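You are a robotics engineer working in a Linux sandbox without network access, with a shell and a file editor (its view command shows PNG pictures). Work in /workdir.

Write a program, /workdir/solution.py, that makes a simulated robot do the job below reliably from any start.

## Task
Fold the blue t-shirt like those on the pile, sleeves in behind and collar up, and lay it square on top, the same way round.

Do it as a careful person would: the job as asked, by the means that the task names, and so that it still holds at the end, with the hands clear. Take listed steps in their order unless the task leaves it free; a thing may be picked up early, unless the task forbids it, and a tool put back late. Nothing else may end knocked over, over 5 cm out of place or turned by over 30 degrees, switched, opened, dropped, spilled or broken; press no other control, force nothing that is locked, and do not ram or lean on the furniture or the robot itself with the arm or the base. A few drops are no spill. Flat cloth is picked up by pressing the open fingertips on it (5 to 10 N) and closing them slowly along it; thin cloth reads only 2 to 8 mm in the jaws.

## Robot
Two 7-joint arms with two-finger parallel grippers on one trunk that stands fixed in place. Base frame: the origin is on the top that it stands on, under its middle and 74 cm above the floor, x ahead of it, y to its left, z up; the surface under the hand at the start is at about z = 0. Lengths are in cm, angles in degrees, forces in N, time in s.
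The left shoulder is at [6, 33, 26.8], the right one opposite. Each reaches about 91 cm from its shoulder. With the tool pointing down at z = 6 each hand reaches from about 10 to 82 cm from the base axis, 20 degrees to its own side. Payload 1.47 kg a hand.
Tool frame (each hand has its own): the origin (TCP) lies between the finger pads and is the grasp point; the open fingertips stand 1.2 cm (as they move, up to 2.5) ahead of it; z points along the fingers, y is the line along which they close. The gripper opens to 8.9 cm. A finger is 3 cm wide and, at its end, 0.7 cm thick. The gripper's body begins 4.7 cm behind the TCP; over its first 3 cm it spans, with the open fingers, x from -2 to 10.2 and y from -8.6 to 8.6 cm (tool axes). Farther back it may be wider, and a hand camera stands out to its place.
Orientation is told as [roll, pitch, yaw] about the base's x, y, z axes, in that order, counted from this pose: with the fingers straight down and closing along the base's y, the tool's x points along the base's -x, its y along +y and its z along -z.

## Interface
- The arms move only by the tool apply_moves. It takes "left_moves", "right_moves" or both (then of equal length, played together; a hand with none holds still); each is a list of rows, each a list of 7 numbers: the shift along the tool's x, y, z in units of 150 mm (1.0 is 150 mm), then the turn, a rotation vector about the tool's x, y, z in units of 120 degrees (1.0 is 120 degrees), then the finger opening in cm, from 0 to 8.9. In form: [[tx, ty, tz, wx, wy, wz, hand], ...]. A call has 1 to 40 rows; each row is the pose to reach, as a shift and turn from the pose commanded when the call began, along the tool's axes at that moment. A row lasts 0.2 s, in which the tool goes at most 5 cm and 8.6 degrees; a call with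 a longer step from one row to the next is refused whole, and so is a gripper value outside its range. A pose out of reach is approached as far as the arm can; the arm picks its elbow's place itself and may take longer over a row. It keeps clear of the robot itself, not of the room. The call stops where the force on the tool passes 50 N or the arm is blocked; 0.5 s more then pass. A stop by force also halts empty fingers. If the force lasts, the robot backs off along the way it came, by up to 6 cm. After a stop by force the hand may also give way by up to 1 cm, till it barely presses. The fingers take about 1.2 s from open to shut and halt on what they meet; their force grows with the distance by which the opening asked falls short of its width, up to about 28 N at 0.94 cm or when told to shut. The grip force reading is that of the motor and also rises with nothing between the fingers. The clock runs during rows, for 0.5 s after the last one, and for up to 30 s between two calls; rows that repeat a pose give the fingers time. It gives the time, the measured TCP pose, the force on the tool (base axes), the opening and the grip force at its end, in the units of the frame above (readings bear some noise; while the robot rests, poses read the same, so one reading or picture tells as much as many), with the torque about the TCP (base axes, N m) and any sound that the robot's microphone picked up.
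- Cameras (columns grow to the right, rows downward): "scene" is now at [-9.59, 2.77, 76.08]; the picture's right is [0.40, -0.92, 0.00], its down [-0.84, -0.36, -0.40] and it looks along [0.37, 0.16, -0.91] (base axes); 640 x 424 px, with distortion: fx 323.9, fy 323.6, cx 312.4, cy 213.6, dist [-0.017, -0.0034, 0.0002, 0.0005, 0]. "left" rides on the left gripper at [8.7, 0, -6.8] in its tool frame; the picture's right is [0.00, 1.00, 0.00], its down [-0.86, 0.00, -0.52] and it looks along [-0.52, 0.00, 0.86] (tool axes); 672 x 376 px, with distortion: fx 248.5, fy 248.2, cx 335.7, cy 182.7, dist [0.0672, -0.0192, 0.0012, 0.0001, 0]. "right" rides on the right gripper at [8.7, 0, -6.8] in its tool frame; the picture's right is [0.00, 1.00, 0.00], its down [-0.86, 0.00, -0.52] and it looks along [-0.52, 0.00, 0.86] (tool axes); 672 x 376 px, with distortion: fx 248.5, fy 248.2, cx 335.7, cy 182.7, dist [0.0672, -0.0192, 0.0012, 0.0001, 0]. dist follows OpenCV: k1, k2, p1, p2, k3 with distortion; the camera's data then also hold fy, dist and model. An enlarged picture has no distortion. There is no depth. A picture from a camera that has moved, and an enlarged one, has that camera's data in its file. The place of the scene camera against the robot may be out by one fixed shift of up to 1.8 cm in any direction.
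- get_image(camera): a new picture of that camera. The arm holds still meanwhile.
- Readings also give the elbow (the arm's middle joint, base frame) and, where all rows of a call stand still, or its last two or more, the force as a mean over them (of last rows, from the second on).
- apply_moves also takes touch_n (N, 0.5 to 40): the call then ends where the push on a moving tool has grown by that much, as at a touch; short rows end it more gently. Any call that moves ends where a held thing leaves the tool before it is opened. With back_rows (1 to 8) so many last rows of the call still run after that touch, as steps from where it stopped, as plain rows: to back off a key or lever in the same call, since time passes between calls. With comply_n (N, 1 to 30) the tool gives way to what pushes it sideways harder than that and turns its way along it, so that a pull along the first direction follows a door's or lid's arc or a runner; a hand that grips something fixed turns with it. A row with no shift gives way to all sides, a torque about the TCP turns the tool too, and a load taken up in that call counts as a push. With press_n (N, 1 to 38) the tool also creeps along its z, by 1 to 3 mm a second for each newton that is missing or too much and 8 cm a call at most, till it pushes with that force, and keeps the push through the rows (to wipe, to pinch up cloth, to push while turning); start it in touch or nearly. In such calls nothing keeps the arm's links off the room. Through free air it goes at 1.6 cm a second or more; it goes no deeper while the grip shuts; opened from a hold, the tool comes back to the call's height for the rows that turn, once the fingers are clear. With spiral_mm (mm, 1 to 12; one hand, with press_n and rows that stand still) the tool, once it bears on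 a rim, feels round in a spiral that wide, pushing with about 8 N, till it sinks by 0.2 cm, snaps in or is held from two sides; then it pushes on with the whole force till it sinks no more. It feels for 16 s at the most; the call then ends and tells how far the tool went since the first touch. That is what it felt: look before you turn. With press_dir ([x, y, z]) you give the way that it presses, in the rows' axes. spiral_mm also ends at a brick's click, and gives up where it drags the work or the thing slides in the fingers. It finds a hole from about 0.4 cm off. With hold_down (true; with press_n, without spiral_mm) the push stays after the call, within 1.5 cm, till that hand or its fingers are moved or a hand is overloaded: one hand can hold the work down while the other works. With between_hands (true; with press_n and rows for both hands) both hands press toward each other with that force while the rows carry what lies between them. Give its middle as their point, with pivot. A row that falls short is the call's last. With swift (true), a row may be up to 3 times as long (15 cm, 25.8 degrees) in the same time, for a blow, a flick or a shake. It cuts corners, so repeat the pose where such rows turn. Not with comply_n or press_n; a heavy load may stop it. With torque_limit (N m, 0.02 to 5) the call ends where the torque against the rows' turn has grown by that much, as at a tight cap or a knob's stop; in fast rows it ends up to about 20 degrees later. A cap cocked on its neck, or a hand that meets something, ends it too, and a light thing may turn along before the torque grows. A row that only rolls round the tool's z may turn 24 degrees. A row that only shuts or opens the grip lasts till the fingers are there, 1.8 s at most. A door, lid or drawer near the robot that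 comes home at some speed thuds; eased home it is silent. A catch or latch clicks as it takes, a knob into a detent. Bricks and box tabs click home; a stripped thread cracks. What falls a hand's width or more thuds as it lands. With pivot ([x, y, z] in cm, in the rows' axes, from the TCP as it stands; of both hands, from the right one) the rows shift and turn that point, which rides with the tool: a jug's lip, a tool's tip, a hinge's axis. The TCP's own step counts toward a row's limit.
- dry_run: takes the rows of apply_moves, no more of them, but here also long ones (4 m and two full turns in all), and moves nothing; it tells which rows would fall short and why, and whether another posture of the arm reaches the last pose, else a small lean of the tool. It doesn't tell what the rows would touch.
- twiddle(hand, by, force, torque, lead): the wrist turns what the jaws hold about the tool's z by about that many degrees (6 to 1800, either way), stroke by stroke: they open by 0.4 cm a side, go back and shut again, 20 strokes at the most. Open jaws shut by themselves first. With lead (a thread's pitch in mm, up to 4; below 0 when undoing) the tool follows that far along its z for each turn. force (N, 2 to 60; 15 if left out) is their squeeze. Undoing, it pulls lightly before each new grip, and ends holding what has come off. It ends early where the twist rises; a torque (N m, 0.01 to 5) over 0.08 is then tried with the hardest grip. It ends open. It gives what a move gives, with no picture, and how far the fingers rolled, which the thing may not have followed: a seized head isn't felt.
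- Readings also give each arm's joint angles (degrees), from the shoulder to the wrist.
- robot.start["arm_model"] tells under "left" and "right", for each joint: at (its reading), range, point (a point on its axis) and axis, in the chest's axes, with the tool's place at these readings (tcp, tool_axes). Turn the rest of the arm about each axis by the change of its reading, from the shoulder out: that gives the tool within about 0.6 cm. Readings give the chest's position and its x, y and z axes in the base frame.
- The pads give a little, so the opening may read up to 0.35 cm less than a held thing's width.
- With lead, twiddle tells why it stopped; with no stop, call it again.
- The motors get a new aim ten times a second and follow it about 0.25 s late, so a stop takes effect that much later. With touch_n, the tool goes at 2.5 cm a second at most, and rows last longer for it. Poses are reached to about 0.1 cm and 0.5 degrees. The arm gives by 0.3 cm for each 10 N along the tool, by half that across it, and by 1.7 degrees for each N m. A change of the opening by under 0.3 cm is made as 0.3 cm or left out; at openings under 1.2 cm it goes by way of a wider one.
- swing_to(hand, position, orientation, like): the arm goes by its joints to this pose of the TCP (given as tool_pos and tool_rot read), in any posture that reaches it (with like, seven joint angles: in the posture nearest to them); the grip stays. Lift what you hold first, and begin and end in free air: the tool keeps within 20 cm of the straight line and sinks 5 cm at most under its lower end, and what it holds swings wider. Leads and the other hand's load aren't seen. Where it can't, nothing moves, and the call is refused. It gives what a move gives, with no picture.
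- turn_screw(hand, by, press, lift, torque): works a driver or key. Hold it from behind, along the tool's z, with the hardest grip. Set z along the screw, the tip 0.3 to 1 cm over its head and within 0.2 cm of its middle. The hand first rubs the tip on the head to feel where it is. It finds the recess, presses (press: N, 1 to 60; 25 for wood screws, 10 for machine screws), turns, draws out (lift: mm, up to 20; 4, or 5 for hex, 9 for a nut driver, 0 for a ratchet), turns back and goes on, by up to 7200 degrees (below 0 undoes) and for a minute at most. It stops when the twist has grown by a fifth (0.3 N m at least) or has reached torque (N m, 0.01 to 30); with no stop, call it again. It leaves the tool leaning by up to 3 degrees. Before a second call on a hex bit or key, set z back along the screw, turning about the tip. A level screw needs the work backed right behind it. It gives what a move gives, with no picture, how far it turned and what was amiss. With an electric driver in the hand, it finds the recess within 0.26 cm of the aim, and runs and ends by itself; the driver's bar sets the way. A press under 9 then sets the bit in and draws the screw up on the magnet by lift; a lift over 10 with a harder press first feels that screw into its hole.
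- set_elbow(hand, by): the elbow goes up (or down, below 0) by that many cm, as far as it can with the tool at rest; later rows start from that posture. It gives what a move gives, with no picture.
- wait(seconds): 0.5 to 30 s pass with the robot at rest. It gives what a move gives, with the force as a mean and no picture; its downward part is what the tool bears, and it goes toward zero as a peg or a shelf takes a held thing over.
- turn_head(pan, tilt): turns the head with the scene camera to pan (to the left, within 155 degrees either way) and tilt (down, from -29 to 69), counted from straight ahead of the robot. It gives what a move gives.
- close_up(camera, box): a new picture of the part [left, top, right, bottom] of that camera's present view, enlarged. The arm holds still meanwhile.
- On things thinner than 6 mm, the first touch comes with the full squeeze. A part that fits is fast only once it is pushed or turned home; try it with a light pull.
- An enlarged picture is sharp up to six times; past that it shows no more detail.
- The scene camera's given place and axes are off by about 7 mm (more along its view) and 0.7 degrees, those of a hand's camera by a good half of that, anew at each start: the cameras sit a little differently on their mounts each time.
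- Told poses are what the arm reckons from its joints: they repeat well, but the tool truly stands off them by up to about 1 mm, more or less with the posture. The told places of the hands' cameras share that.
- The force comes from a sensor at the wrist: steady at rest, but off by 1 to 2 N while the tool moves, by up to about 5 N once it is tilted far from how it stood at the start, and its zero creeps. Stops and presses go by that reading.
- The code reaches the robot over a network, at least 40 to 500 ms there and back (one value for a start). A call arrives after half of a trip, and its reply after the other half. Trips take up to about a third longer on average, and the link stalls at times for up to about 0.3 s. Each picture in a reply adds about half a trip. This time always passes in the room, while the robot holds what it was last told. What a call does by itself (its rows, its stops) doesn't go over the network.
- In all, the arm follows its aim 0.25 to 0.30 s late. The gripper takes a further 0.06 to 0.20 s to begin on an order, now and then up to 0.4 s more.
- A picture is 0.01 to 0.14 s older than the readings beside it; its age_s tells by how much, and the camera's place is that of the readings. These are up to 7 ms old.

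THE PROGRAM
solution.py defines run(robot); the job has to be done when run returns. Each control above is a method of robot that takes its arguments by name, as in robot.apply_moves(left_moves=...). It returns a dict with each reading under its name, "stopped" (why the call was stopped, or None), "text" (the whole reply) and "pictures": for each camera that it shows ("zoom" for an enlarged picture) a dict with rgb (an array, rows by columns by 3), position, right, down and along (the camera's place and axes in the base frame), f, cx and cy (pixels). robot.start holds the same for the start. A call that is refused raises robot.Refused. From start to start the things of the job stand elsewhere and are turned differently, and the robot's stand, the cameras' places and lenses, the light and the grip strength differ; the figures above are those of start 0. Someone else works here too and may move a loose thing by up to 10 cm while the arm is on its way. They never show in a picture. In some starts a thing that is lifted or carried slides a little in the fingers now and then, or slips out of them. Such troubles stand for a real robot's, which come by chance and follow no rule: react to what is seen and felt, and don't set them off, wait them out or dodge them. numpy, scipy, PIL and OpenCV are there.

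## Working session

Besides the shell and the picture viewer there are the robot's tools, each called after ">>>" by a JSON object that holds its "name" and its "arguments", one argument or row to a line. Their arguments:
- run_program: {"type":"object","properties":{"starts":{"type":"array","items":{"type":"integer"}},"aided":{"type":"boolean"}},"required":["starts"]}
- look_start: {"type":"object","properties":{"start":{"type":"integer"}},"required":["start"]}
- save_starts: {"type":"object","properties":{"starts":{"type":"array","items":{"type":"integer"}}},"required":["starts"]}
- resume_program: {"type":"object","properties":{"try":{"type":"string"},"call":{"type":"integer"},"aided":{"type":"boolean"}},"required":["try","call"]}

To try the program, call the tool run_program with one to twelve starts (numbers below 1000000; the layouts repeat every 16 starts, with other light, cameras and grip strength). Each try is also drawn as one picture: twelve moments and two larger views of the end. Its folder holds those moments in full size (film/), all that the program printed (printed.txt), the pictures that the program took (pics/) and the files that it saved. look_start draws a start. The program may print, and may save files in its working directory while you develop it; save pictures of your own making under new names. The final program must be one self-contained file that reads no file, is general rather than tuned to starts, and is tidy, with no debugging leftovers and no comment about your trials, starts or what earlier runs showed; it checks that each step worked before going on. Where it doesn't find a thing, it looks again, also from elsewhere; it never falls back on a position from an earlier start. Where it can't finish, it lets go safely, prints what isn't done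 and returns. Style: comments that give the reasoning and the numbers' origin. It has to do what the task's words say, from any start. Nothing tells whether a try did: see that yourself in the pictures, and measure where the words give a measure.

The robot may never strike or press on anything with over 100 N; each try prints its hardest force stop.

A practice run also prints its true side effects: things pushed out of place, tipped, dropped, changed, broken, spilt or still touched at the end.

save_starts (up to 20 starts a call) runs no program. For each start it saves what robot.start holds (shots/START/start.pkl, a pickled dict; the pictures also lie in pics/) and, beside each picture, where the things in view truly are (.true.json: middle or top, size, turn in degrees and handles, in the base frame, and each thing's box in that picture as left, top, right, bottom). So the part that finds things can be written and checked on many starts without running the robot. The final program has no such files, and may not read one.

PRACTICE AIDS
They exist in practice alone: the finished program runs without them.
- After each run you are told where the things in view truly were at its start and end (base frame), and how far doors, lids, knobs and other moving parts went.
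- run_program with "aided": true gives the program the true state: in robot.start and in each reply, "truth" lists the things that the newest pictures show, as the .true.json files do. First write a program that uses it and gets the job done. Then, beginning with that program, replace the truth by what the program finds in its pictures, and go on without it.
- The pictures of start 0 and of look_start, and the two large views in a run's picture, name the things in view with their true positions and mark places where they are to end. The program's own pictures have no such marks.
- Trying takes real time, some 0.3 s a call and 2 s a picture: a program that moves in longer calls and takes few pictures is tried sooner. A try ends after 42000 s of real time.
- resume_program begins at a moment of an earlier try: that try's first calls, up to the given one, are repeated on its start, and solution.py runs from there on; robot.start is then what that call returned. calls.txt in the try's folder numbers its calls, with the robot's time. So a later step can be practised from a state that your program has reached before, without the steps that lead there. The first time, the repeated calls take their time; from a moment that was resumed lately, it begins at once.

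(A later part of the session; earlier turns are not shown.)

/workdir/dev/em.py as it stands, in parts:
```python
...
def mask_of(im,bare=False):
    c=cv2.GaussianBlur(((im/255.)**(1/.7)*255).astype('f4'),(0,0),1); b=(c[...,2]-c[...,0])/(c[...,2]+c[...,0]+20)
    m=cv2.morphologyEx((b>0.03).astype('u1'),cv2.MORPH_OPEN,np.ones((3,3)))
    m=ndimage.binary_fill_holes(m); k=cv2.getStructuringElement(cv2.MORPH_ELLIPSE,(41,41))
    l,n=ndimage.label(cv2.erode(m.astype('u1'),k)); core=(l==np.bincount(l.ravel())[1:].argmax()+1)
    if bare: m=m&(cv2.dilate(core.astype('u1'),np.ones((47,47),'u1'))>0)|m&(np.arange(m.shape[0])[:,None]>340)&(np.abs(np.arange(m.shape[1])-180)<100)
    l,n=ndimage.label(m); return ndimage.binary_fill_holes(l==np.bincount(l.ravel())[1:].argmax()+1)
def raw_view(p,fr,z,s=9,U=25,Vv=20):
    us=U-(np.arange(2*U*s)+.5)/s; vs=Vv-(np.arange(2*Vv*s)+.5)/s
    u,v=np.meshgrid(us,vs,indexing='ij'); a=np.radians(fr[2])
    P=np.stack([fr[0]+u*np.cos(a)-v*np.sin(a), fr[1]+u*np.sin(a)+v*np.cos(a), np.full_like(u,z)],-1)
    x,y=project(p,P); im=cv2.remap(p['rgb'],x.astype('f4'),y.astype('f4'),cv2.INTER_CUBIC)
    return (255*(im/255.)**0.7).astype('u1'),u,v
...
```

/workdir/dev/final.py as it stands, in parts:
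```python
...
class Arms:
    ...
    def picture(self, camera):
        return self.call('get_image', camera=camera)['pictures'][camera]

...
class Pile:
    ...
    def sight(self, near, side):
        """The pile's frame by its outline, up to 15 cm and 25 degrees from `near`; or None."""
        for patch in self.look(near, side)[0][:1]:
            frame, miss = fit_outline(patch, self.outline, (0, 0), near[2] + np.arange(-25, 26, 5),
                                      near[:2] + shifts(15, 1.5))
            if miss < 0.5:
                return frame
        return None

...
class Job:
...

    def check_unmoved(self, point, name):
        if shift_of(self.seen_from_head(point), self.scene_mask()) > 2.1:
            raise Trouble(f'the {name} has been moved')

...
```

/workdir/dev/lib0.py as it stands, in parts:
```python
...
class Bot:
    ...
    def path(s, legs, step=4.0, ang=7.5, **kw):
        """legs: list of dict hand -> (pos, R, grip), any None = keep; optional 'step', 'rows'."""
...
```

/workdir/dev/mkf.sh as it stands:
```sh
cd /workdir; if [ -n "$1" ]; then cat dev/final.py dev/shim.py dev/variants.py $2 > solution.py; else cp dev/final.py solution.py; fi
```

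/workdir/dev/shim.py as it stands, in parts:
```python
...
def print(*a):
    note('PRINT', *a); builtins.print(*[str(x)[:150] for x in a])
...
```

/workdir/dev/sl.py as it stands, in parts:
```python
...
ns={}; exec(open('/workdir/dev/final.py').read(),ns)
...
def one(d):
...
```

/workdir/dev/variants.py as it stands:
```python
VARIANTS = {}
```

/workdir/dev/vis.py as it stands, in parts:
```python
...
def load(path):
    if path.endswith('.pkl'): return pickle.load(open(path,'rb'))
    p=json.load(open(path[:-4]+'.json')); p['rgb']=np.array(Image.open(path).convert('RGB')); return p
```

>>> {"name": "run_program", "arguments": {
  "starts": [200,201,202,203,204,205,206,207,208,209,210,211]
}}

```text
start 200: the program ran to its end; ended at 224 s after 91 calls; force stops 0; side effects: none; picture: runs/063_start200/film.png
truly, at the start (base frame, cm): blue t-shirt middle [31.7, -3.1, 0.8], its own corners (two of the hem, then the upper outer ends) [[46.4, -24.8, 1.6], [47.3, 11.2, 1.6], [19.6, 24.4, 0.3], [21.7, -16.5, 0.9]], the middle of its top edge [13.1, -6.4, 0.6], 55% lying open
truly, at the end (base frame, cm): blue t-shirt middle [25.4, 59.1, 5.0], its own corners (two of the hem, then the upper outer ends) [[16.6, 46.9, 4.5], [15.1, 55.5, 4.4], [18.9, 50.3, 4.0], [18.5, 61.0, 4.9]], the middle of its top edge [7.2, 53.5, 4.1], 30% lying open
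The shirt lies folded on the pile.

start 201: the program ran to its end; ended at 163 s after 75 calls; force stops 0; side effects: none; picture: runs/063_start201/film.png
truly, at the start (base frame, cm): blue t-shirt middle [28.1, -3.6, 0.8], its own corners (two of the hem, then the upper outer ends) [[47.2, -21.6, 1.6], [40.2, 13.8, 1.6], [10.4, 20.7, 0.3], [21.2, -18.7, 0.9]], the middle of its top edge [10.6, -10.8, 0.6], 55% lying open
truly, at the end (base frame, cm): blue t-shirt middle [36.6, 56.8, 5.2], its own corners (two of the hem, then the upper outer ends) [[29.2, 47.6, 5.5], [26.3, 58.1, 4.4], [30.9, 49.9, 4.1], [30.7, 60.4, 5.3]], the middle of its top edge [18.1, 54.8, 4.1], 29% lying open; folded blue t-shirt middle [35.2, 56.3, 2.9], turned 96.0 degrees
The shirt lies folded on the pile.

start 202: the program ran to its end; ended at 225 s after 94 calls; force stops 0; side effects: none; picture: runs/063_start202/film.png
truly, at the start (base frame, cm): blue t-shirt middle [27.5, -4.9, 0.8], its own corners (two of the hem, then the upper outer ends) [[47.8, -21.4, 1.6], [38.3, 13.4, 1.6], [7.9, 18.0, 0.3], [21.7, -20.5, 0.9]], the middle of its top edge [10.6, -13.4, 0.6], 55% lying open
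truly, at the end (base frame, cm): blue t-shirt middle [30.8, 57.4, 5.0], its own corners (two of the hem, then the upper outer ends) [[19.4, 48.8, 5.5], [22.5, 59.5, 4.5], [25.2, 52.5, 4.1], [24.5, 61.3, 5.8]], the middle of its top edge [11.6, 55.6, 4.1], 31% lying open
The shirt lies folded on the pile.

start 203: the program ran to its end; ended at 194 s after 93 calls; force stops 0; side effects: none; picture: runs/063_start203/film.png
truly, at the start (base frame, cm): blue t-shirt middle [33.7, 19.1, 0.8], its own corners (two of the hem, then the upper outer ends) [[49.0, -2.1, 1.6], [48.8, 33.9, 1.6], [20.8, 46.3, 0.3], [24.1, 5.5, 0.9]], the middle of its top edge [15.2, 15.3, 0.6], 55% lying open; folded blue t-shirt middle [27.4, 75.0, 2.9], turned 75.0 degrees; folded blue t-shirt middle [25.9, 74.4, 0.9], turned 72.0 degrees
truly, at the end (base frame, cm): blue t-shirt middle [29.0, 74.5, 5.0], its own corners (two of the hem, then the upper outer ends) [[14.2, 71.4, 4.1], [19.4, 78.5, 4.4], [19.9, 70.8, 4.0], [23.6, 80.4, 5.4]], the middle of its top edge [10.8, 78.5, 4.1], 30% lying open
The shirt lies folded on the pile.

start 204: the program ran to its end; ended at 193 s after 75 calls; force stops 0; side effects: none; picture: runs/063_start204/film.png
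truly, at the start (base frame, cm): blue t-shirt middle [33.2, 7.9, 0.8], its own corners (two of the hem, then the upper outer ends) [[51.7, -10.5, 1.6], [45.7, 25.0, 1.6], [16.0, 32.7, 0.3], [25.9, -7.0, 0.9]], the middle of its top edge [15.5, 1.2, 0.6], 55% lying open; folded blue t-shirt middle [32.7, 61.2, 2.9], turned 100.0 degrees; folded blue t-shirt middle [31.3, 59.7, 0.9], turned 97.0 degrees
truly, at the end (base frame, cm): blue t-shirt middle [32.8, 60.7, 5.2], its own corners (two of the hem, then the upper outer ends) [[20.9, 52.2, 4.1], [21.9, 58.1, 4.7], [25.1, 52.3, 4.0], [36.5, 49.7, 4.7]], the middle of its top edge [14.5, 57.0, 4.1], 29% lying open
The shirt lies folded on the pile.

start 205: the program ran to its end; ended at 159 s after 74 calls; force stops 0; side effects: none; picture: runs/063_start205/film.png
truly, at the start (base frame, cm): blue t-shirt middle [29.2, -1.8, 0.8], its own corners (two of the hem, then the upper outer ends) [[45.9, -22.0, 1.6], [43.3, 14.0, 1.6], [14.4, 24.5, 0.3], [20.5, -16.0, 0.9]], the middle of its top edge [10.9, -6.9, 0.6], 55% lying open
truly, at the end (base frame, cm): blue t-shirt middle [38.0, 54.0, 4.9], its own corners (two of the hem, then the upper outer ends) [[25.6, 43.4, 5.2], [29.6, 55.7, 4.7], [30.7, 47.9, 4.0], [31.3, 57.2, 5.1]], the middle of its top edge [19.7, 50.4, 4.1], 30% lying open; folded blue t-shirt middle [36.0, 53.2, 2.9], turned 98.0 degrees; folded blue t-shirt middle [34.6, 52.1, 0.9], turned 97.0 degrees
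The shirt lies folded on the pile.

start 206: the program ran to its end; ended at 175 s after 77 calls; force stops 0; side effects: none; picture: runs/063_start206/film.png
truly, at the start (base frame, cm): blue t-shirt middle [31.8, 17.0, 0.8], its own corners (two of the hem, then the upper outer ends) [[48.0, -3.5, 1.6], [46.3, 32.5, 1.6], [17.7, 43.7, 0.3], [22.8, 3.0, 0.9]], the middle of its top edge [13.4, 12.4, 0.6], 55% lying open
truly, at the end (base frame, cm): blue t-shirt middle [27.4, 70.6, 5.0], its own corners (two of the hem, then the upper outer ends) [[17.4, 61.5, 4.1], [14.2, 68.6, 4.3], [20.9, 62.6, 4.0], [20.2, 73.3, 4.9]], the middle of its top edge [10.9, 62.3, 4.1], 30% lying open
The shirt lies folded on the pile.

start 207: the program ran to its end; ended at 175 s after 77 calls; force stops 0; side effects: none; picture: runs/063_start207/film.png
truly, at the start (base frame, cm): blue t-shirt middle [35.0, 10.7, 0.8], its own corners (two of the hem, then the upper outer ends) [[51.3, -9.8, 1.6], [49.4, 26.2, 1.6], [20.8, 37.3, 0.3], [26.0, -3.3, 0.9]], the middle of its top edge [16.7, 6.1, 0.6], 55% lying open
truly, at the end (base frame, cm): blue t-shirt middle [36.8, 68.1, 5.1], its own corners (two of the hem, then the upper outer ends) [[24.4, 58.9, 5.1], [27.4, 69.0, 4.3], [26.9, 63.9, 4.1], [32.7, 72.0, 4.8]], the middle of its top edge [18.6, 69.7, 4.1], 30% lying open
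The shirt lies folded on the pile.

start 208: the program ran to its end; ended at 197 s after 92 calls; force stops 0; side effects: none; picture: runs/063_start208/film.png
truly, at the start (base frame, cm): blue t-shirt middle [29.4, 14.8, 0.8], its own corners (two of the hem, then the upper outer ends) [[41.3, -8.5, 1.6], [46.5, 27.2, 1.6], [20.7, 43.6, 0.3], [17.8, 2.8, 0.9]], the middle of its top edge [10.5, 13.8, 0.6], 55% lying open
truly, at the end (base frame, cm): blue t-shirt middle [28.7, 73.5, 5.1], its own corners (two of the hem, then the upper outer ends) [[17.5, 66.8, 5.6], [19.6, 78.0, 4.5], [20.5, 69.5, 4.1], [23.3, 78.8, 5.3]], the middle of its top edge [10.3, 78.5, 4.1], 30% lying open
The shirt lies folded on the pile.

start 209: the program ran to its end; ended at 192 s after 91 calls; force stops 0; side effects: none; picture: runs/063_start209/film.png
truly, at the start (base frame, cm): blue t-shirt middle [27.6, -5.7, 0.8], its own corners (two of the hem, then the upper outer ends) [[46.5, -23.9, 1.6], [39.9, 11.5, 1.6], [10.1, 18.8, 0.3], [20.5, -20.8, 0.9]], the middle of its top edge [10.1, -12.7, 0.6], 55% lying open
truly, at the end (base frame, cm): blue t-shirt middle [22.6, 57.3, 5.1], its own corners (two of the hem, then the upper outer ends) [[9.3, 50.4, 4.5], [12.3, 58.3, 4.4], [14.1, 52.6, 4.0], [18.2, 62.3, 4.9]], the middle of its top edge [4.1, 59.8, 4.1], 30% lying open
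The shirt lies folded on the pile.

start 210: the program ran to its end; ended at 215 s after 93 calls; force stops 0; side effects: none; picture: runs/063_start210/film.png
truly, at the start (base frame, cm): blue t-shirt middle [31.8, 4.5, 0.8], its own corners (two of the hem, then the upper outer ends) [[49.5, -14.7, 1.6], [45.1, 21.0, 1.6], [15.7, 30.0, 0.3], [23.8, -10.1, 0.9]], the middle of its top edge [13.8, -1.4, 0.6], 55% lying open; folded blue t-shirt middle [23.0, 59.2, 2.9], turned 85.0 degrees; folded blue t-shirt middle [21.3, 59.6, 0.9], turned 83.0 degrees
truly, at the end (base frame, cm): blue t-shirt middle [25.2, 59.0, 5.0], its own corners (two of the hem, then the upper outer ends) [[13.6, 52.6, 5.3], [15.4, 61.7, 4.4], [18.0, 54.6, 4.0], [19.0, 64.2, 4.9]], the middle of its top edge [6.7, 59.6, 4.1], 30% lying open
The shirt lies folded on the pile.

start 211: the program ran to its end; ended at 171 s after 74 calls; force stops 0; side effects: none; picture: runs/063_start211/film.png
truly, at the start (base frame, cm): blue t-shirt middle [30.1, -3.5, 0.8], its own corners (two of the hem, then the upper outer ends) [[51.4, -18.8, 1.6], [39.8, 15.4, 1.6], [9.2, 18.2, 0.3], [25.3, -19.4, 0.9]], the middle of its top edge [13.7, -13.0, 0.6], 55% lying open
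truly, at the end (base frame, cm): blue t-shirt middle [39.7, 56.9, 5.2], its own corners (two of the hem, then the upper outer ends) [[27.4, 54.3, 4.5], [32.8, 60.7, 4.4], [31.2, 51.4, 4.0], [33.0, 62.6, 5.3]], the middle of its top edge [19.4, 57.2, 4.1], 31% lying open; folded blue t-shirt middle [36.6, 55.9, 2.9], turned 86.0 degrees
The shirt lies folded on the pile.
```

```bash
cd /workdir && rm -f /tmp/m.png /tmp/e.png; python3 dev/eu.py 063 | cut -c1-150; python3 dev/sl.py 063 | cut -c1-190
```

```text
      left n/m/f | right n/m/f | far l/m/r | neck l/r
200 [ 13.7  13.9  13.5 -14.3 -13.8 -13.9  18.3  17.7  17.8 -18.6 -18.4] LxW 36.4 x 27.7 over 0.0 short 0.9 | end 36.1 x 27.8
201 [ 14.2  14.2  13.3 -14.3 -13.6 -13.7  19.1  17.8  17.8 -18.5 -18.3] LxW 36.6 x 27.7 over 0.5 short 1.0 | end 36.7 x 27.7
202 [ 14.2  14.4  14.4 -14.1 -13.8 -14.5  19.6  18.4  17.7 -17.5 -17.6] LxW 36.1 x 28.4 over 1.0 short 1.1 | end 35.9 x 28.4
203 [ 14.7  14.6  13.9 -14.3 -13.9 -14.2  18.8  18.1  17.8 -18.6 -18.3] LxW 36.7 x 28.6 over 0.4 short 0.8 | end 36.6 x 28.5
204 [ 13.4  13.2  12.8 -14.6 -13.8 -13.6  16.8  16.9  16.9 -18.9 -17.9] LxW 35.4 x 27.1 over 0.3 short 1.8 | end 35.3 x 27.0
205 [ 14.5  14.2  14.1 -14.3 -13.9 -13.6  19.2  18.2  17.8 -17.8 -17.5] LxW 36.1 x 28.2 over 0.6 short 1.1 | end 36.1 x 28.2
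206 [ 14.6  14.2  13.2 -14.4 -13.8 -14.4  17.8  17.4  17.3 -18.8 -18.5] LxW 36.2 x 28.2 over 0.3 short 1.3 | end 36.1 x 28.3
207 [ 14.4  14.2  13.5 -14.1 -13.9 -13.8  17.2  16.9  16.6 -18.3 -18.2] LxW 35.1 x 28.0 over 0.1 short 2.0 | end 35.1 x 28.0
208 [ 13.9  14.3  14.1 -14.6 -13.9 -14.2  19.2  17.7  17.3 -18.2 -18.2] LxW 36.2 x 28.3 over 0.6 short 1.3 | end 36.0 x 28.1
209 [ 14.5  14.3  13.8 -13.7 -13.7 -14.2  19.2  18.5  17.8 -18.2 -17.7] LxW 36.4 x 28.1 over 0.6 short 0.9 | end 35.9 x 28.0
210 [ 14.6  14.7  14.1 -14.2 -13.7 -14.7  19.2  18.1  17.2 -18.2 -18.2] LxW 36.3 x 28.7 over 0.6 short 1.4 | end 36.1 x 28.7
211 [ 14.5  14.5  14.3 -13.7 -13.4 -14.2  20.7  19.3  18.6 -18.7 -18.6] LxW 38.2 x 28.2 over 2.1 short 0.9 | end 38.2 x 28.2
mean [ 14.3  14.2  13.7 -14.2 -13.8 -14.1  18.7  17.9  17.6 -18.4 -18.1] 
sd   [0.4 0.4 0.5 0.3 0.2 0.3 1.0 0.6 0.5 0.4 0.3] 
bare [ 14.0  13.6  13.3 -13.9 -13.7 -13.5  17.6  17.8  17.4 -17.3 -17.2]
063_start200 collar [18.1 -9.3 -0.2] len r/m/l [36.2 36.4 36.1] x0 | far l/m/r [18.3 17.7 17.8] neck [-18.6 -18.4] slant far 1.3 neck -0.9 sides [ 13.7  13.9  13.5 -14.3 -13.8 -13.9]
063_start201 collar [19.4 -9.1 -0.0] len r/m/l [35.6 35.6 35.0] x0 | far l/m/r [19.1 17.8 17.8] neck [-18.5 -18.3] slant far 3.5 neck -0.9 sides [ 14.2  14.2  13.3 -14.3 -13.6 -13.7]
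063_start202 collar [18.3 -9.5 -0.1] len r/m/l [35.6 36.3 36.2] x3 | far l/m/r [19.6 18.4 17.7] neck [-17.5 -17.6] slant far 5.4 neck 0.4 sides [ 14.2  14.4  14.4 -14.1 -13.8 -14.5]
063_start203 collar [19.3 -8.8 -0.6] len r/m/l [36.5 36.6 36.2] x0 | far l/m/r [18.8 18.1 17.8] neck [-18.6 -18.3] slant far 2.9 neck -1.3 sides [ 14.7  14.6  13.9 -14.3 -13.9 -14.2]
063_start204 collar [19.9 -9.9 -0.7] len r/m/l [36.2 36.8 36.6] x0 | far l/m/r [16.8 16.9 16.9] neck [-18.9 -17.9] slant far -0.3 neck -3.9 sides [ 13.4  13.2  12.8 -14.6 -13.8 -13.6]
063_start205 collar [18.1 -9.6 -0.9] len r/m/l [36.7 37.2 37.2] x0 | far l/m/r [19.2 18.2 17.8] neck [-17.8 -17.5] slant far 3.8 neck -1.3 sides [ 14.5  14.2  14.1 -14.3 -13.9 -13.6]
063_start206 collar [19.2 -8.9 -0.4] len r/m/l [36.5 36.9 36.9] x0 | far l/m/r [17.8 17.4 17.3] neck [-18.8 -18.5] slant far 1.6 neck -1.3 sides [ 14.6  14.2  13.2 -14.4 -13.8 -14.4]
063_start207 collar [18.0 -9.5  0.4] len r/m/l [34.6 35.7 36.6] x0 | far l/m/r [17.2 16.9 16.6] neck [-18.3 -18.2] slant far 1.6 neck -0.4 sides [ 14.4  14.2  13.5 -14.1 -13.9 -13.8]
063_start208 collar [19.3 -9.3 -0.6] len r/m/l [35.6 36.0 35.8] x0 | far l/m/r [19.2 17.7 17.3] neck [-18.2 -18.2] slant far 5.4 neck 0.0 sides [ 13.9  14.3  14.1 -14.6 -13.9 -14.2]
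063_start209 collar [18.3 -9.4 -0.0] len r/m/l [36.1 36.3 36.0] x0 | far l/m/r [19.2 18.5 17.8] neck [-18.2 -17.7] slant far 3.8 neck -1.7 sides [ 14.5  14.3  13.8 -13.7 -13.7 -14.2]
063_start210 collar [17.8 -9.5 -0.3] len r/m/l [36.0 36.7 36.6] x3 | far l/m/r [19.2 18.1 17.2] neck [-18.2 -18.2] slant far 5.7 neck 0.0 sides [ 14.6  14.7  14.1 -14.2 -13.7 -14.7]
063_start211 collar [18.4 -9.7 -0.0] len r/m/l [37.0 37.2 37.0] x0 | far l/m/r [20.7 19.3 18.6] neck [-18.7 -18.6] slant far 6.0 neck -0.4 sides [ 14.5  14.5  14.3 -13.7 -13.4 -14.2]
```

View /tmp/m.png

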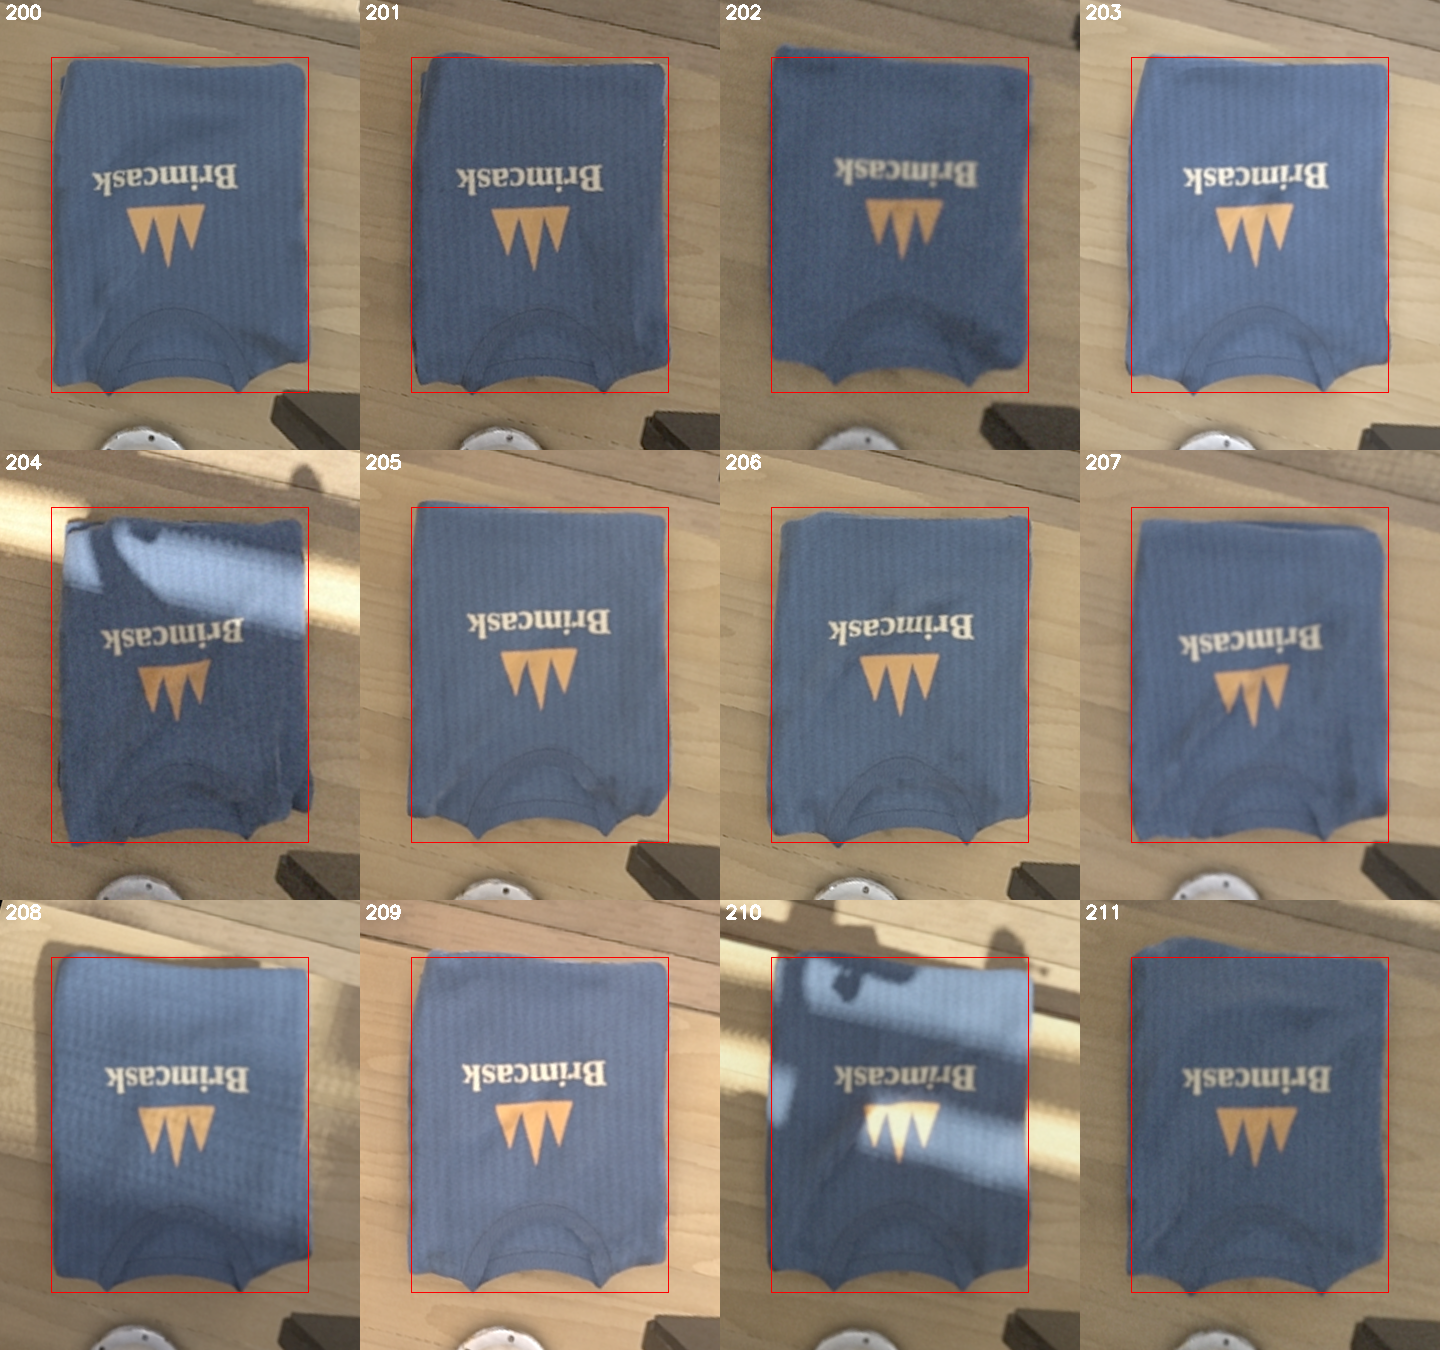

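```bash
cd /workdir; md5sum solution.py dev/final.py dev/final_063.py; ls runs | tail -2; ls -la /tmp/e.png; cat > /tmp/c3.py <<'E'
import sys, glob; sys.path.insert(0,'/workdir/dev')
from vis import *
rows=[]
for s in sys.argv[2:]:
    d=f'runs/{sys.argv[1]}_start{s}'
    last=sorted(glob.glob(d+'/pics/*_scene.png'))[-1]
    hi=[(f,load(f)) for f in sorted(glob.glob(d+'/pics/*_left.png')) if '/000_' not in f]
    hi=[(f,p) for f,p in hi if p['position'][2]>48]
    after=[p for f,p in hi if f>last]
    r=load(sorted(glob.glob(d+'/pics/*_right.png'))[-1])
    g=lambda p,b:cv2.resize((255*(p['rgb'][b[1]:b[3],b[0]:b[2]]/255.)**.6).astype('u1'),(520,420),interpolation=cv2.INTER_CUBIC)
    rows.append(np.hstack([g(r,(170,0,542,300)),g(after[0],(180,30,452,250)),g(after[-1],(180,30,452,250))]))
Image.fromarray(np.vstack(rows)).save('/tmp/m.png')
E
rm -f /tmp/m.png; python3 /tmp/c3.py 063 204 207 211
```

```text
6597d26de184db044296eaca5baaaa6b  solution.py
6597d26de184db044296eaca5baaaa6b  dev/final.py
6597d26de184db044296eaca5baaaa6b  dev/final_063.py
063_start210
063_start211
-rw-r--r-- 1 agent agent 1992748 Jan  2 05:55 /tmp/e.png
```

View /tmp/m.png

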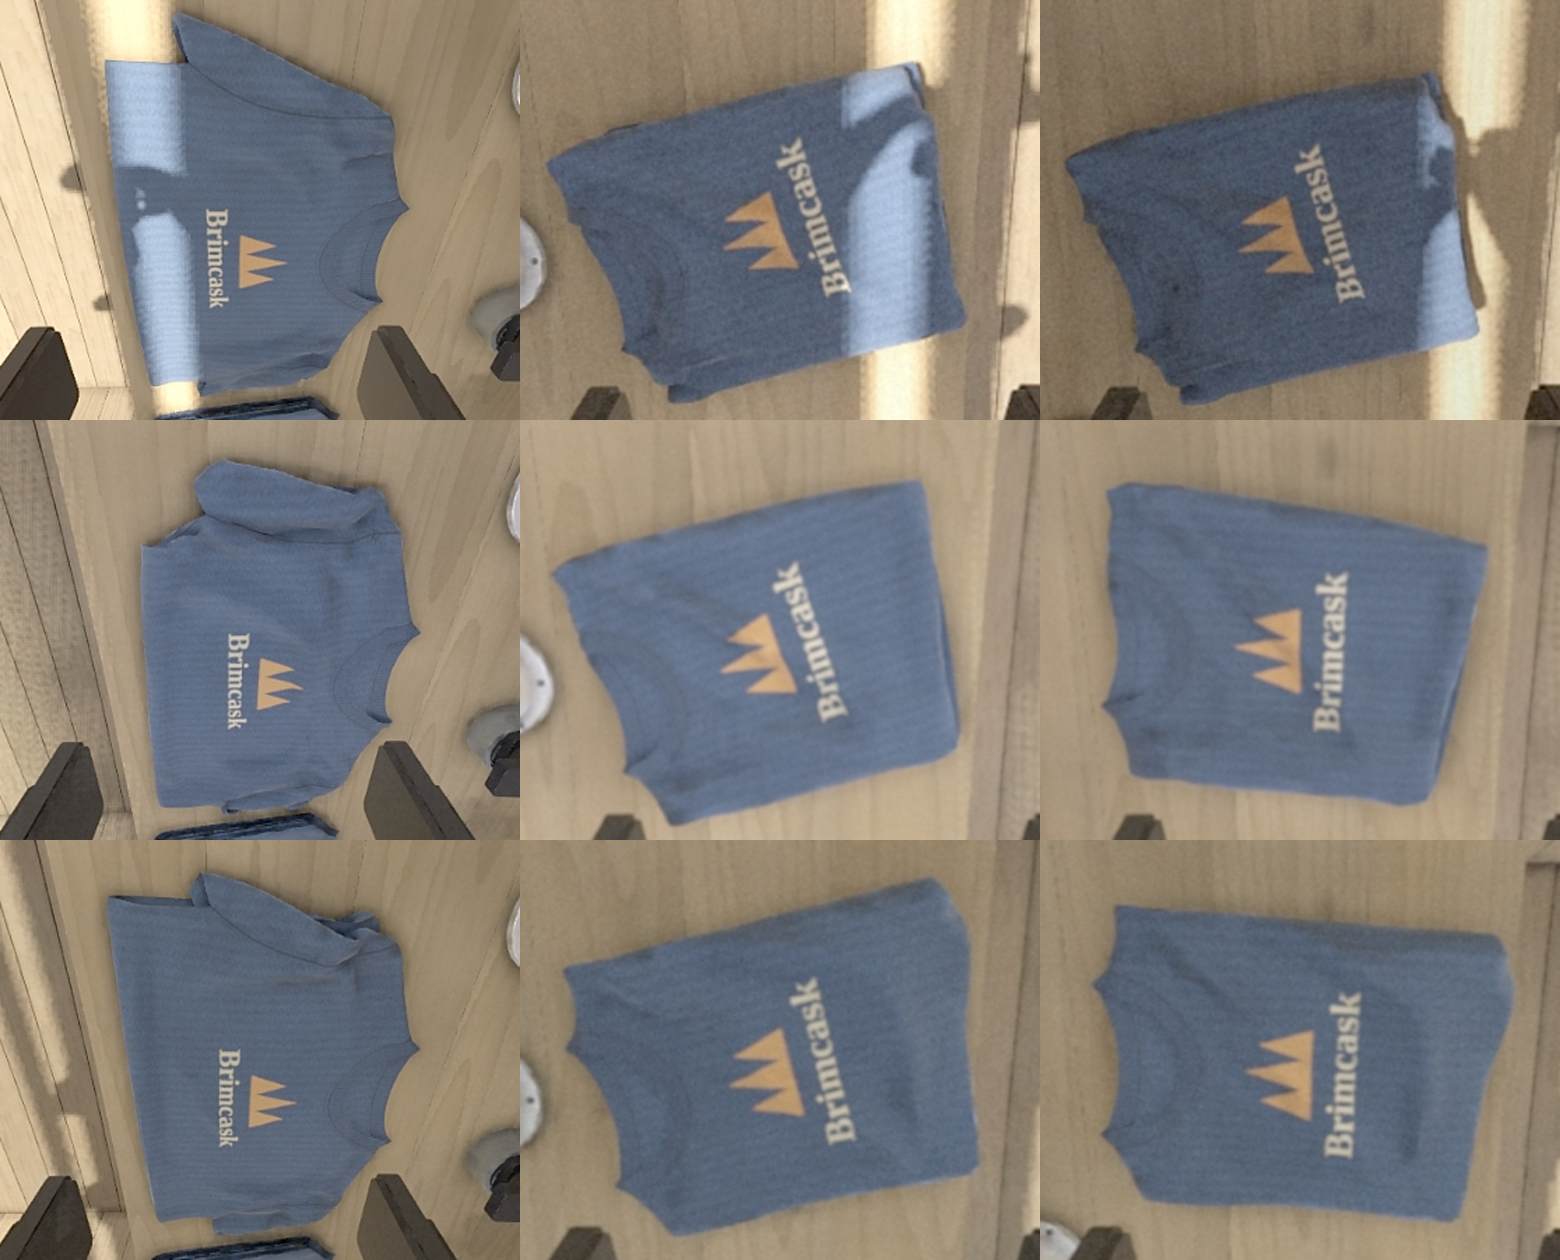

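```bash
cd /workdir && cat > dev/sh.py <<'E'
"""sh.py RUN...: turn of the print on the packet against what the survey saw"""
import sys, glob, pickle; sys.path.insert(0,'/workdir/dev')
from sl import *
from em import raw_view, mask_of
from scipy import ndimage
def print_pose(im,u,v,m):
    c=cv2.GaussianBlur(((im/255.)**(1/.7)*255).astype('f4'),(0,0),.8); b=(c[...,2]-c[...,0])/(c[...,2]+c[...,0]+20)
    inner=cv2.erode(m.astype('u1'),np.ones((41,41)))>0
    ink=inner&(b<np.median(b[inner])-0.12); U,V=u[ink],v[ink]
    word=U>U.max()-4.6; a=0
    for _ in range(4):
        r=U-np.tan(np.radians(a))*V; word=r>np.percentile(r,99.5)-4.0; a=np.degrees(np.arctan(np.polyfit(V[word],U[word],1)[0]))
    return a,U[word].mean(),V[word].mean()
def two(d):
    r=one(d)
    if r[1] is None: return None
    fr=r[5][0]; last=sorted(glob.glob(d+'/pics/*_scene.png'))[-1]
    pk=[p for p in (load(f) for f in sorted(glob.glob(d+'/pics/*_left.png')) if f>last) if p['position'][2]>48][0]
    im,u,v=raw_view(pk,fr,5.5); a=print_pose(im,u,v,mask_of(im))
    rp=load(sorted(glob.glob(d+'/pics/*_right.png'))[-1]); c=r[1]; f2=np.r_[ns['place']((18,0),c),c[2]]
    im,u,v=raw_view(rp,f2,0.8); b=print_pose(im,u,v,(np.abs(u)<16)&(np.abs(v)<14))
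    t=[float(l.split()[1]) for l in open(d+'/calls.txt')]
    return r+(a,b,t[3]-t[2])
if __name__=='__main__':
    ds=[d for r in sys.argv[1:] for d in sorted(glob.glob(f'runs/{r}_start*'))]
    pickle.dump([o for o in Pool(4).map(two,ds) if o],open('/tmp/sh.pkl','wb'))
E
python3 dev/sh.py 040 041 042 052 055 062 063; cat > /tmp/r2.py <<'E'
import pickle,numpy as np
np.set_printoptions(precision=2,suppress=True,linewidth=200)
R=[];D=[]
for d,c,l,e,x,m,a,b,lag in pickle.load(open('/tmp/sh.pkl','rb')):
    run=int(d[5:8]); fr=m[0]
    R.append((a[0],a[2],e[6]-e[8],b[0],c[0],c[1],c[2],l[0],l[2]-l[0],fr[0],fr[1],fr[2],lag,x==3,run>=52,run>=62,int(d.split('start')[1])%16)); D.append(d[5:])
R=np.array(R,float); N='turn wordv farslant turn0 cx cy chead lenr l-r px py phead lag repinch tilt squared layout'.split()
for k in (0,1,2): print(N[k],'mean %.2f sd %.2f'%(R[:,k].mean(),R[:,k].std()),{N[i]:float(round(np.corrcoef(R[:,k],R[:,i])[0,1],2)) for i in range(16) if i!=k})
print(N)
for i in np.argsort(R[:,0])[np.r_[0:12,-6:0]]: print(D[i],R[i])
for k in (0,2):
    cols=[3,4,6,7,8,9,12,13,14]; X=np.c_[np.ones(len(R)),R[:,cols]-R[:,cols].mean(0)]; y=R[:,k]; b=np.linalg.lstsq(X,y,rcond=None)[0]; res=y-X@b
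    print(N[k],[N[i] for i in cols],'\n',b,'\n',np.sqrt(np.diag(np.linalg.inv(X.T@X))*res.var()),res.std())
E
python3 /tmp/r2.py
```

```text
turn mean -1.11 sd 1.80 {'wordv': -0.17, 'farslant': 0.62, 'turn0': 0.27, 'cx': -0.28, 'cy': -0.11, 'chead': 0.21, 'lenr': -0.13, 'l-r': 0.17, 'px': 0.08, 'py': -0.11, 'phead': 0.12, 'lag': -0.04, 'repinch': 0.37, 'tilt': 0.08, 'squared': 0.03}
wordv mean 0.50 sd 0.61 {'turn': -0.17, 'farslant': -0.2, 'turn0': -0.53, 'cx': 0.12, 'cy': -0.25, 'chead': -0.09, 'lenr': 0.01, 'l-r': -0.24, 'px': -0.09, 'py': -0.04, 'phead': -0.19, 'lag': 0.03, 'repinch': -0.3, 'tilt': -0.07, 'squared': -0.24}
farslant mean 0.93 sd 0.69 {'turn': 0.62, 'wordv': -0.2, 'turn0': 0.26, 'cx': -0.27, 'cy': 0.03, 'chead': 0.27, 'lenr': -0.22, 'l-r': 0.39, 'px': 0.08, 'py': -0.06, 'phead': 0.14, 'lag': -0.15, 'repinch': 0.35, 'tilt': 0.29, 'squared': 0.19}
['turn', 'wordv', 'farslant', 'turn0', 'cx', 'cy', 'chead', 'lenr', 'l-r', 'px', 'py', 'phead', 'lag', 'repinch', 'tilt', 'squared', 'layout']
062_start193 [-6.22  1.56 -0.89  0.22 20.32 -9.66 -1.19 35.87 -0.62 38.33 35.99 11.89  0.3   0.    1.    1.    1.  ]
055_start186 [-5.87  0.07  0.    0.07 19.84 -9.38 -1.12 36.79 -0.67 37.61 35.64 13.3   0.1   0.    1.    0.   10.  ]
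055_start171 [-5.53  0.09 -0.22  0.47 19.34 -9.79 -2.18 36.03 -0.15 38.42 36.83 14.04  0.    0.    1.    0.   11.  ]
063_start204 [-4.27  0.63 -0.11  0.46 19.9  -9.89 -0.7  36.24  0.39 37.96 35.59 13.39  0.4   0.    1.    1.   12.  ]
052_start171 [ -4.25   0.07   0.22   1.11  20.61 -10.1   -2.3   36.75   0.26  37.98  36.79  14.04   0.1    0.     1.     0.    11.  ]
063_start207 [-3.83  0.86  0.56  1.86 18.04 -9.53  0.43 34.61  1.97 37.98 35.42 14.04  0.1   0.    1.    1.   15.  ]
040_start131 [-3.75  1.24 -0.11  0.09 19.27 -9.47 -1.13 36.35 -0.29 38.44 36.02 13.5   0.1   0.    0.    0.    3.  ]
052_start170 [-3.66  0.33  0.33  0.07 19.58 -9.76 -1.12 37.08 -0.53 37.9  36.32 13.3   0.2   0.    1.    0.   10.  ]
042_start162 [ -3.18   1.     0.56   0.84  19.   -10.12  -0.71  35.92   0.41  37.94  35.91  12.99   0.     0.     0.     0.     2.  ]
062_start195 [-3.09 -0.39  0.56  0.45 19.64 -9.03 -0.71 36.33 -0.1  38.29 35.43 14.04  0.1   0.    1.    1.    3.  ]
042_start164 [-2.94 -0.1   0.67  1.57 17.63 -9.26 -0.24 36.93  0.13 37.53 35.81 12.76  0.4   0.    0.    0.    4.  ]
040_start140 [ -2.76   0.94  -0.22   1.13  19.68 -10.31  -0.23  36.14  -0.12  37.57  36.09  12.76   0.1    0.     0.     0.    12.  ]
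042_start158 [ 1.47 -0.16  0.67  1.35 18.58 -9.53 -0.94 35.28  1.56 37.7  35.59 14.04  0.    0.    0.    0.   14.  ]
041_start147 [ 1.53  0.34  0.22  0.99 17.64 -9.79 -0.79 36.32  0.11 38.28 35.97 13.24  0.3   0.    0.    0.    3.  ]
052_start174 [ 1.76  0.12  1.89  1.58 18.77 -9.52 -1.22 35.54  0.15 37.47 35.71 14.04  0.4   0.    1.    0.   14.  ]
063_start202 [ 2.37 -0.93  1.89  1.31 18.29 -9.51 -0.11 35.61  0.59 38.06 35.88 13.13  0.3   1.    1.    1.   10.  ]
055_start185 [ 2.41 -0.05  2.22  1.12 18.24 -9.74 -0.06 36.21  0.91 38.3  36.63 14.04  0.1   1.    1.    0.    9.  ]
062_start198 [  3.57  -0.27   2.     1.3   18.28 -10.44  -1.69  36.64  -0.3   38.72  36.02  13.78   0.1    1.     1.     1.     6.  ]
turn ['turn0', 'cx', 'chead', 'lenr', 'l-r', 'px', 'lag', 'repinch', 'tilt'] 
 [-1.11  0.43 -0.7   0.18 -0.39 -0.26  0.45 -1.59  1.81  0.1 ] 
 [0.17 0.34 0.23 0.34 0.32 0.4  0.47 1.58 0.73 0.37] 1.5407947882002577
farslant ['turn0', 'cx', 'chead', 'lenr', 'l-r', 'px', 'lag', 'repinch', 'tilt'] 
 [ 0.93 -0.05 -0.25  0.18 -0.11  0.34  0.12 -0.79  0.56  0.41] 
 [0.06 0.11 0.08 0.12 0.11 0.14 0.16 0.53 0.25 0.12] 0.5194448669637436
```

```bash
cd /workdir && python3 - <<'E'
s=open('dev/final.py').read()
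a='''    def check_unmoved(self, point, name):
'''
assert a in s
s=s.replace(a,a+'''        """Shifts are tried on a grid of 1 cm, and shadows of the arms can mimic one or two steps."""
''' if False else a+'''        """Shifts are tried on a grid of 1 cm; up to two steps of it are put down to the picture."""
''')
a='''            if miss < 0.5:
                return frame
'''
assert a in s
s=s.replace(a,'''            if miss < 0.5:      # two map cells
                return frame
''')
open('dev/final.py','w').write(s)
E
diff dev/final_063.py dev/final.py; sh dev/mkf.sh; cp dev/final.py dev/final_064.py; python3 -m pyflakes solution.py 2>/dev/null; python3 -c "import ast;ast.parse(open('solution.py').read())"; grep -n -i -E 'open\(|truth|trial|debug|pickle|start [0-9]|runs' solution.py; md5sum solution.py; python3 -c "print([n%16 for n in [310004,47605,820006,9607,654408,73609,998410,2411,160012,38413,560014,712015]])"
```

```text
517c517
<             if miss < 0.5:
---
>             if miss < 0.5:      # two map cells
694a695
>         """Shifts are tried on a grid of 1 cm; up to two steps of it are put down to the picture."""
18:of the pile, u runs from the collar toward the hem and v to the left of that. The shirt's frame
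4e5b2b0a6558fcc4a88bec5fc1dedc7a  solution.py
[4, 5, 6, 7, 8, 9, 10, 11, 12, 13, 14, 15]
```

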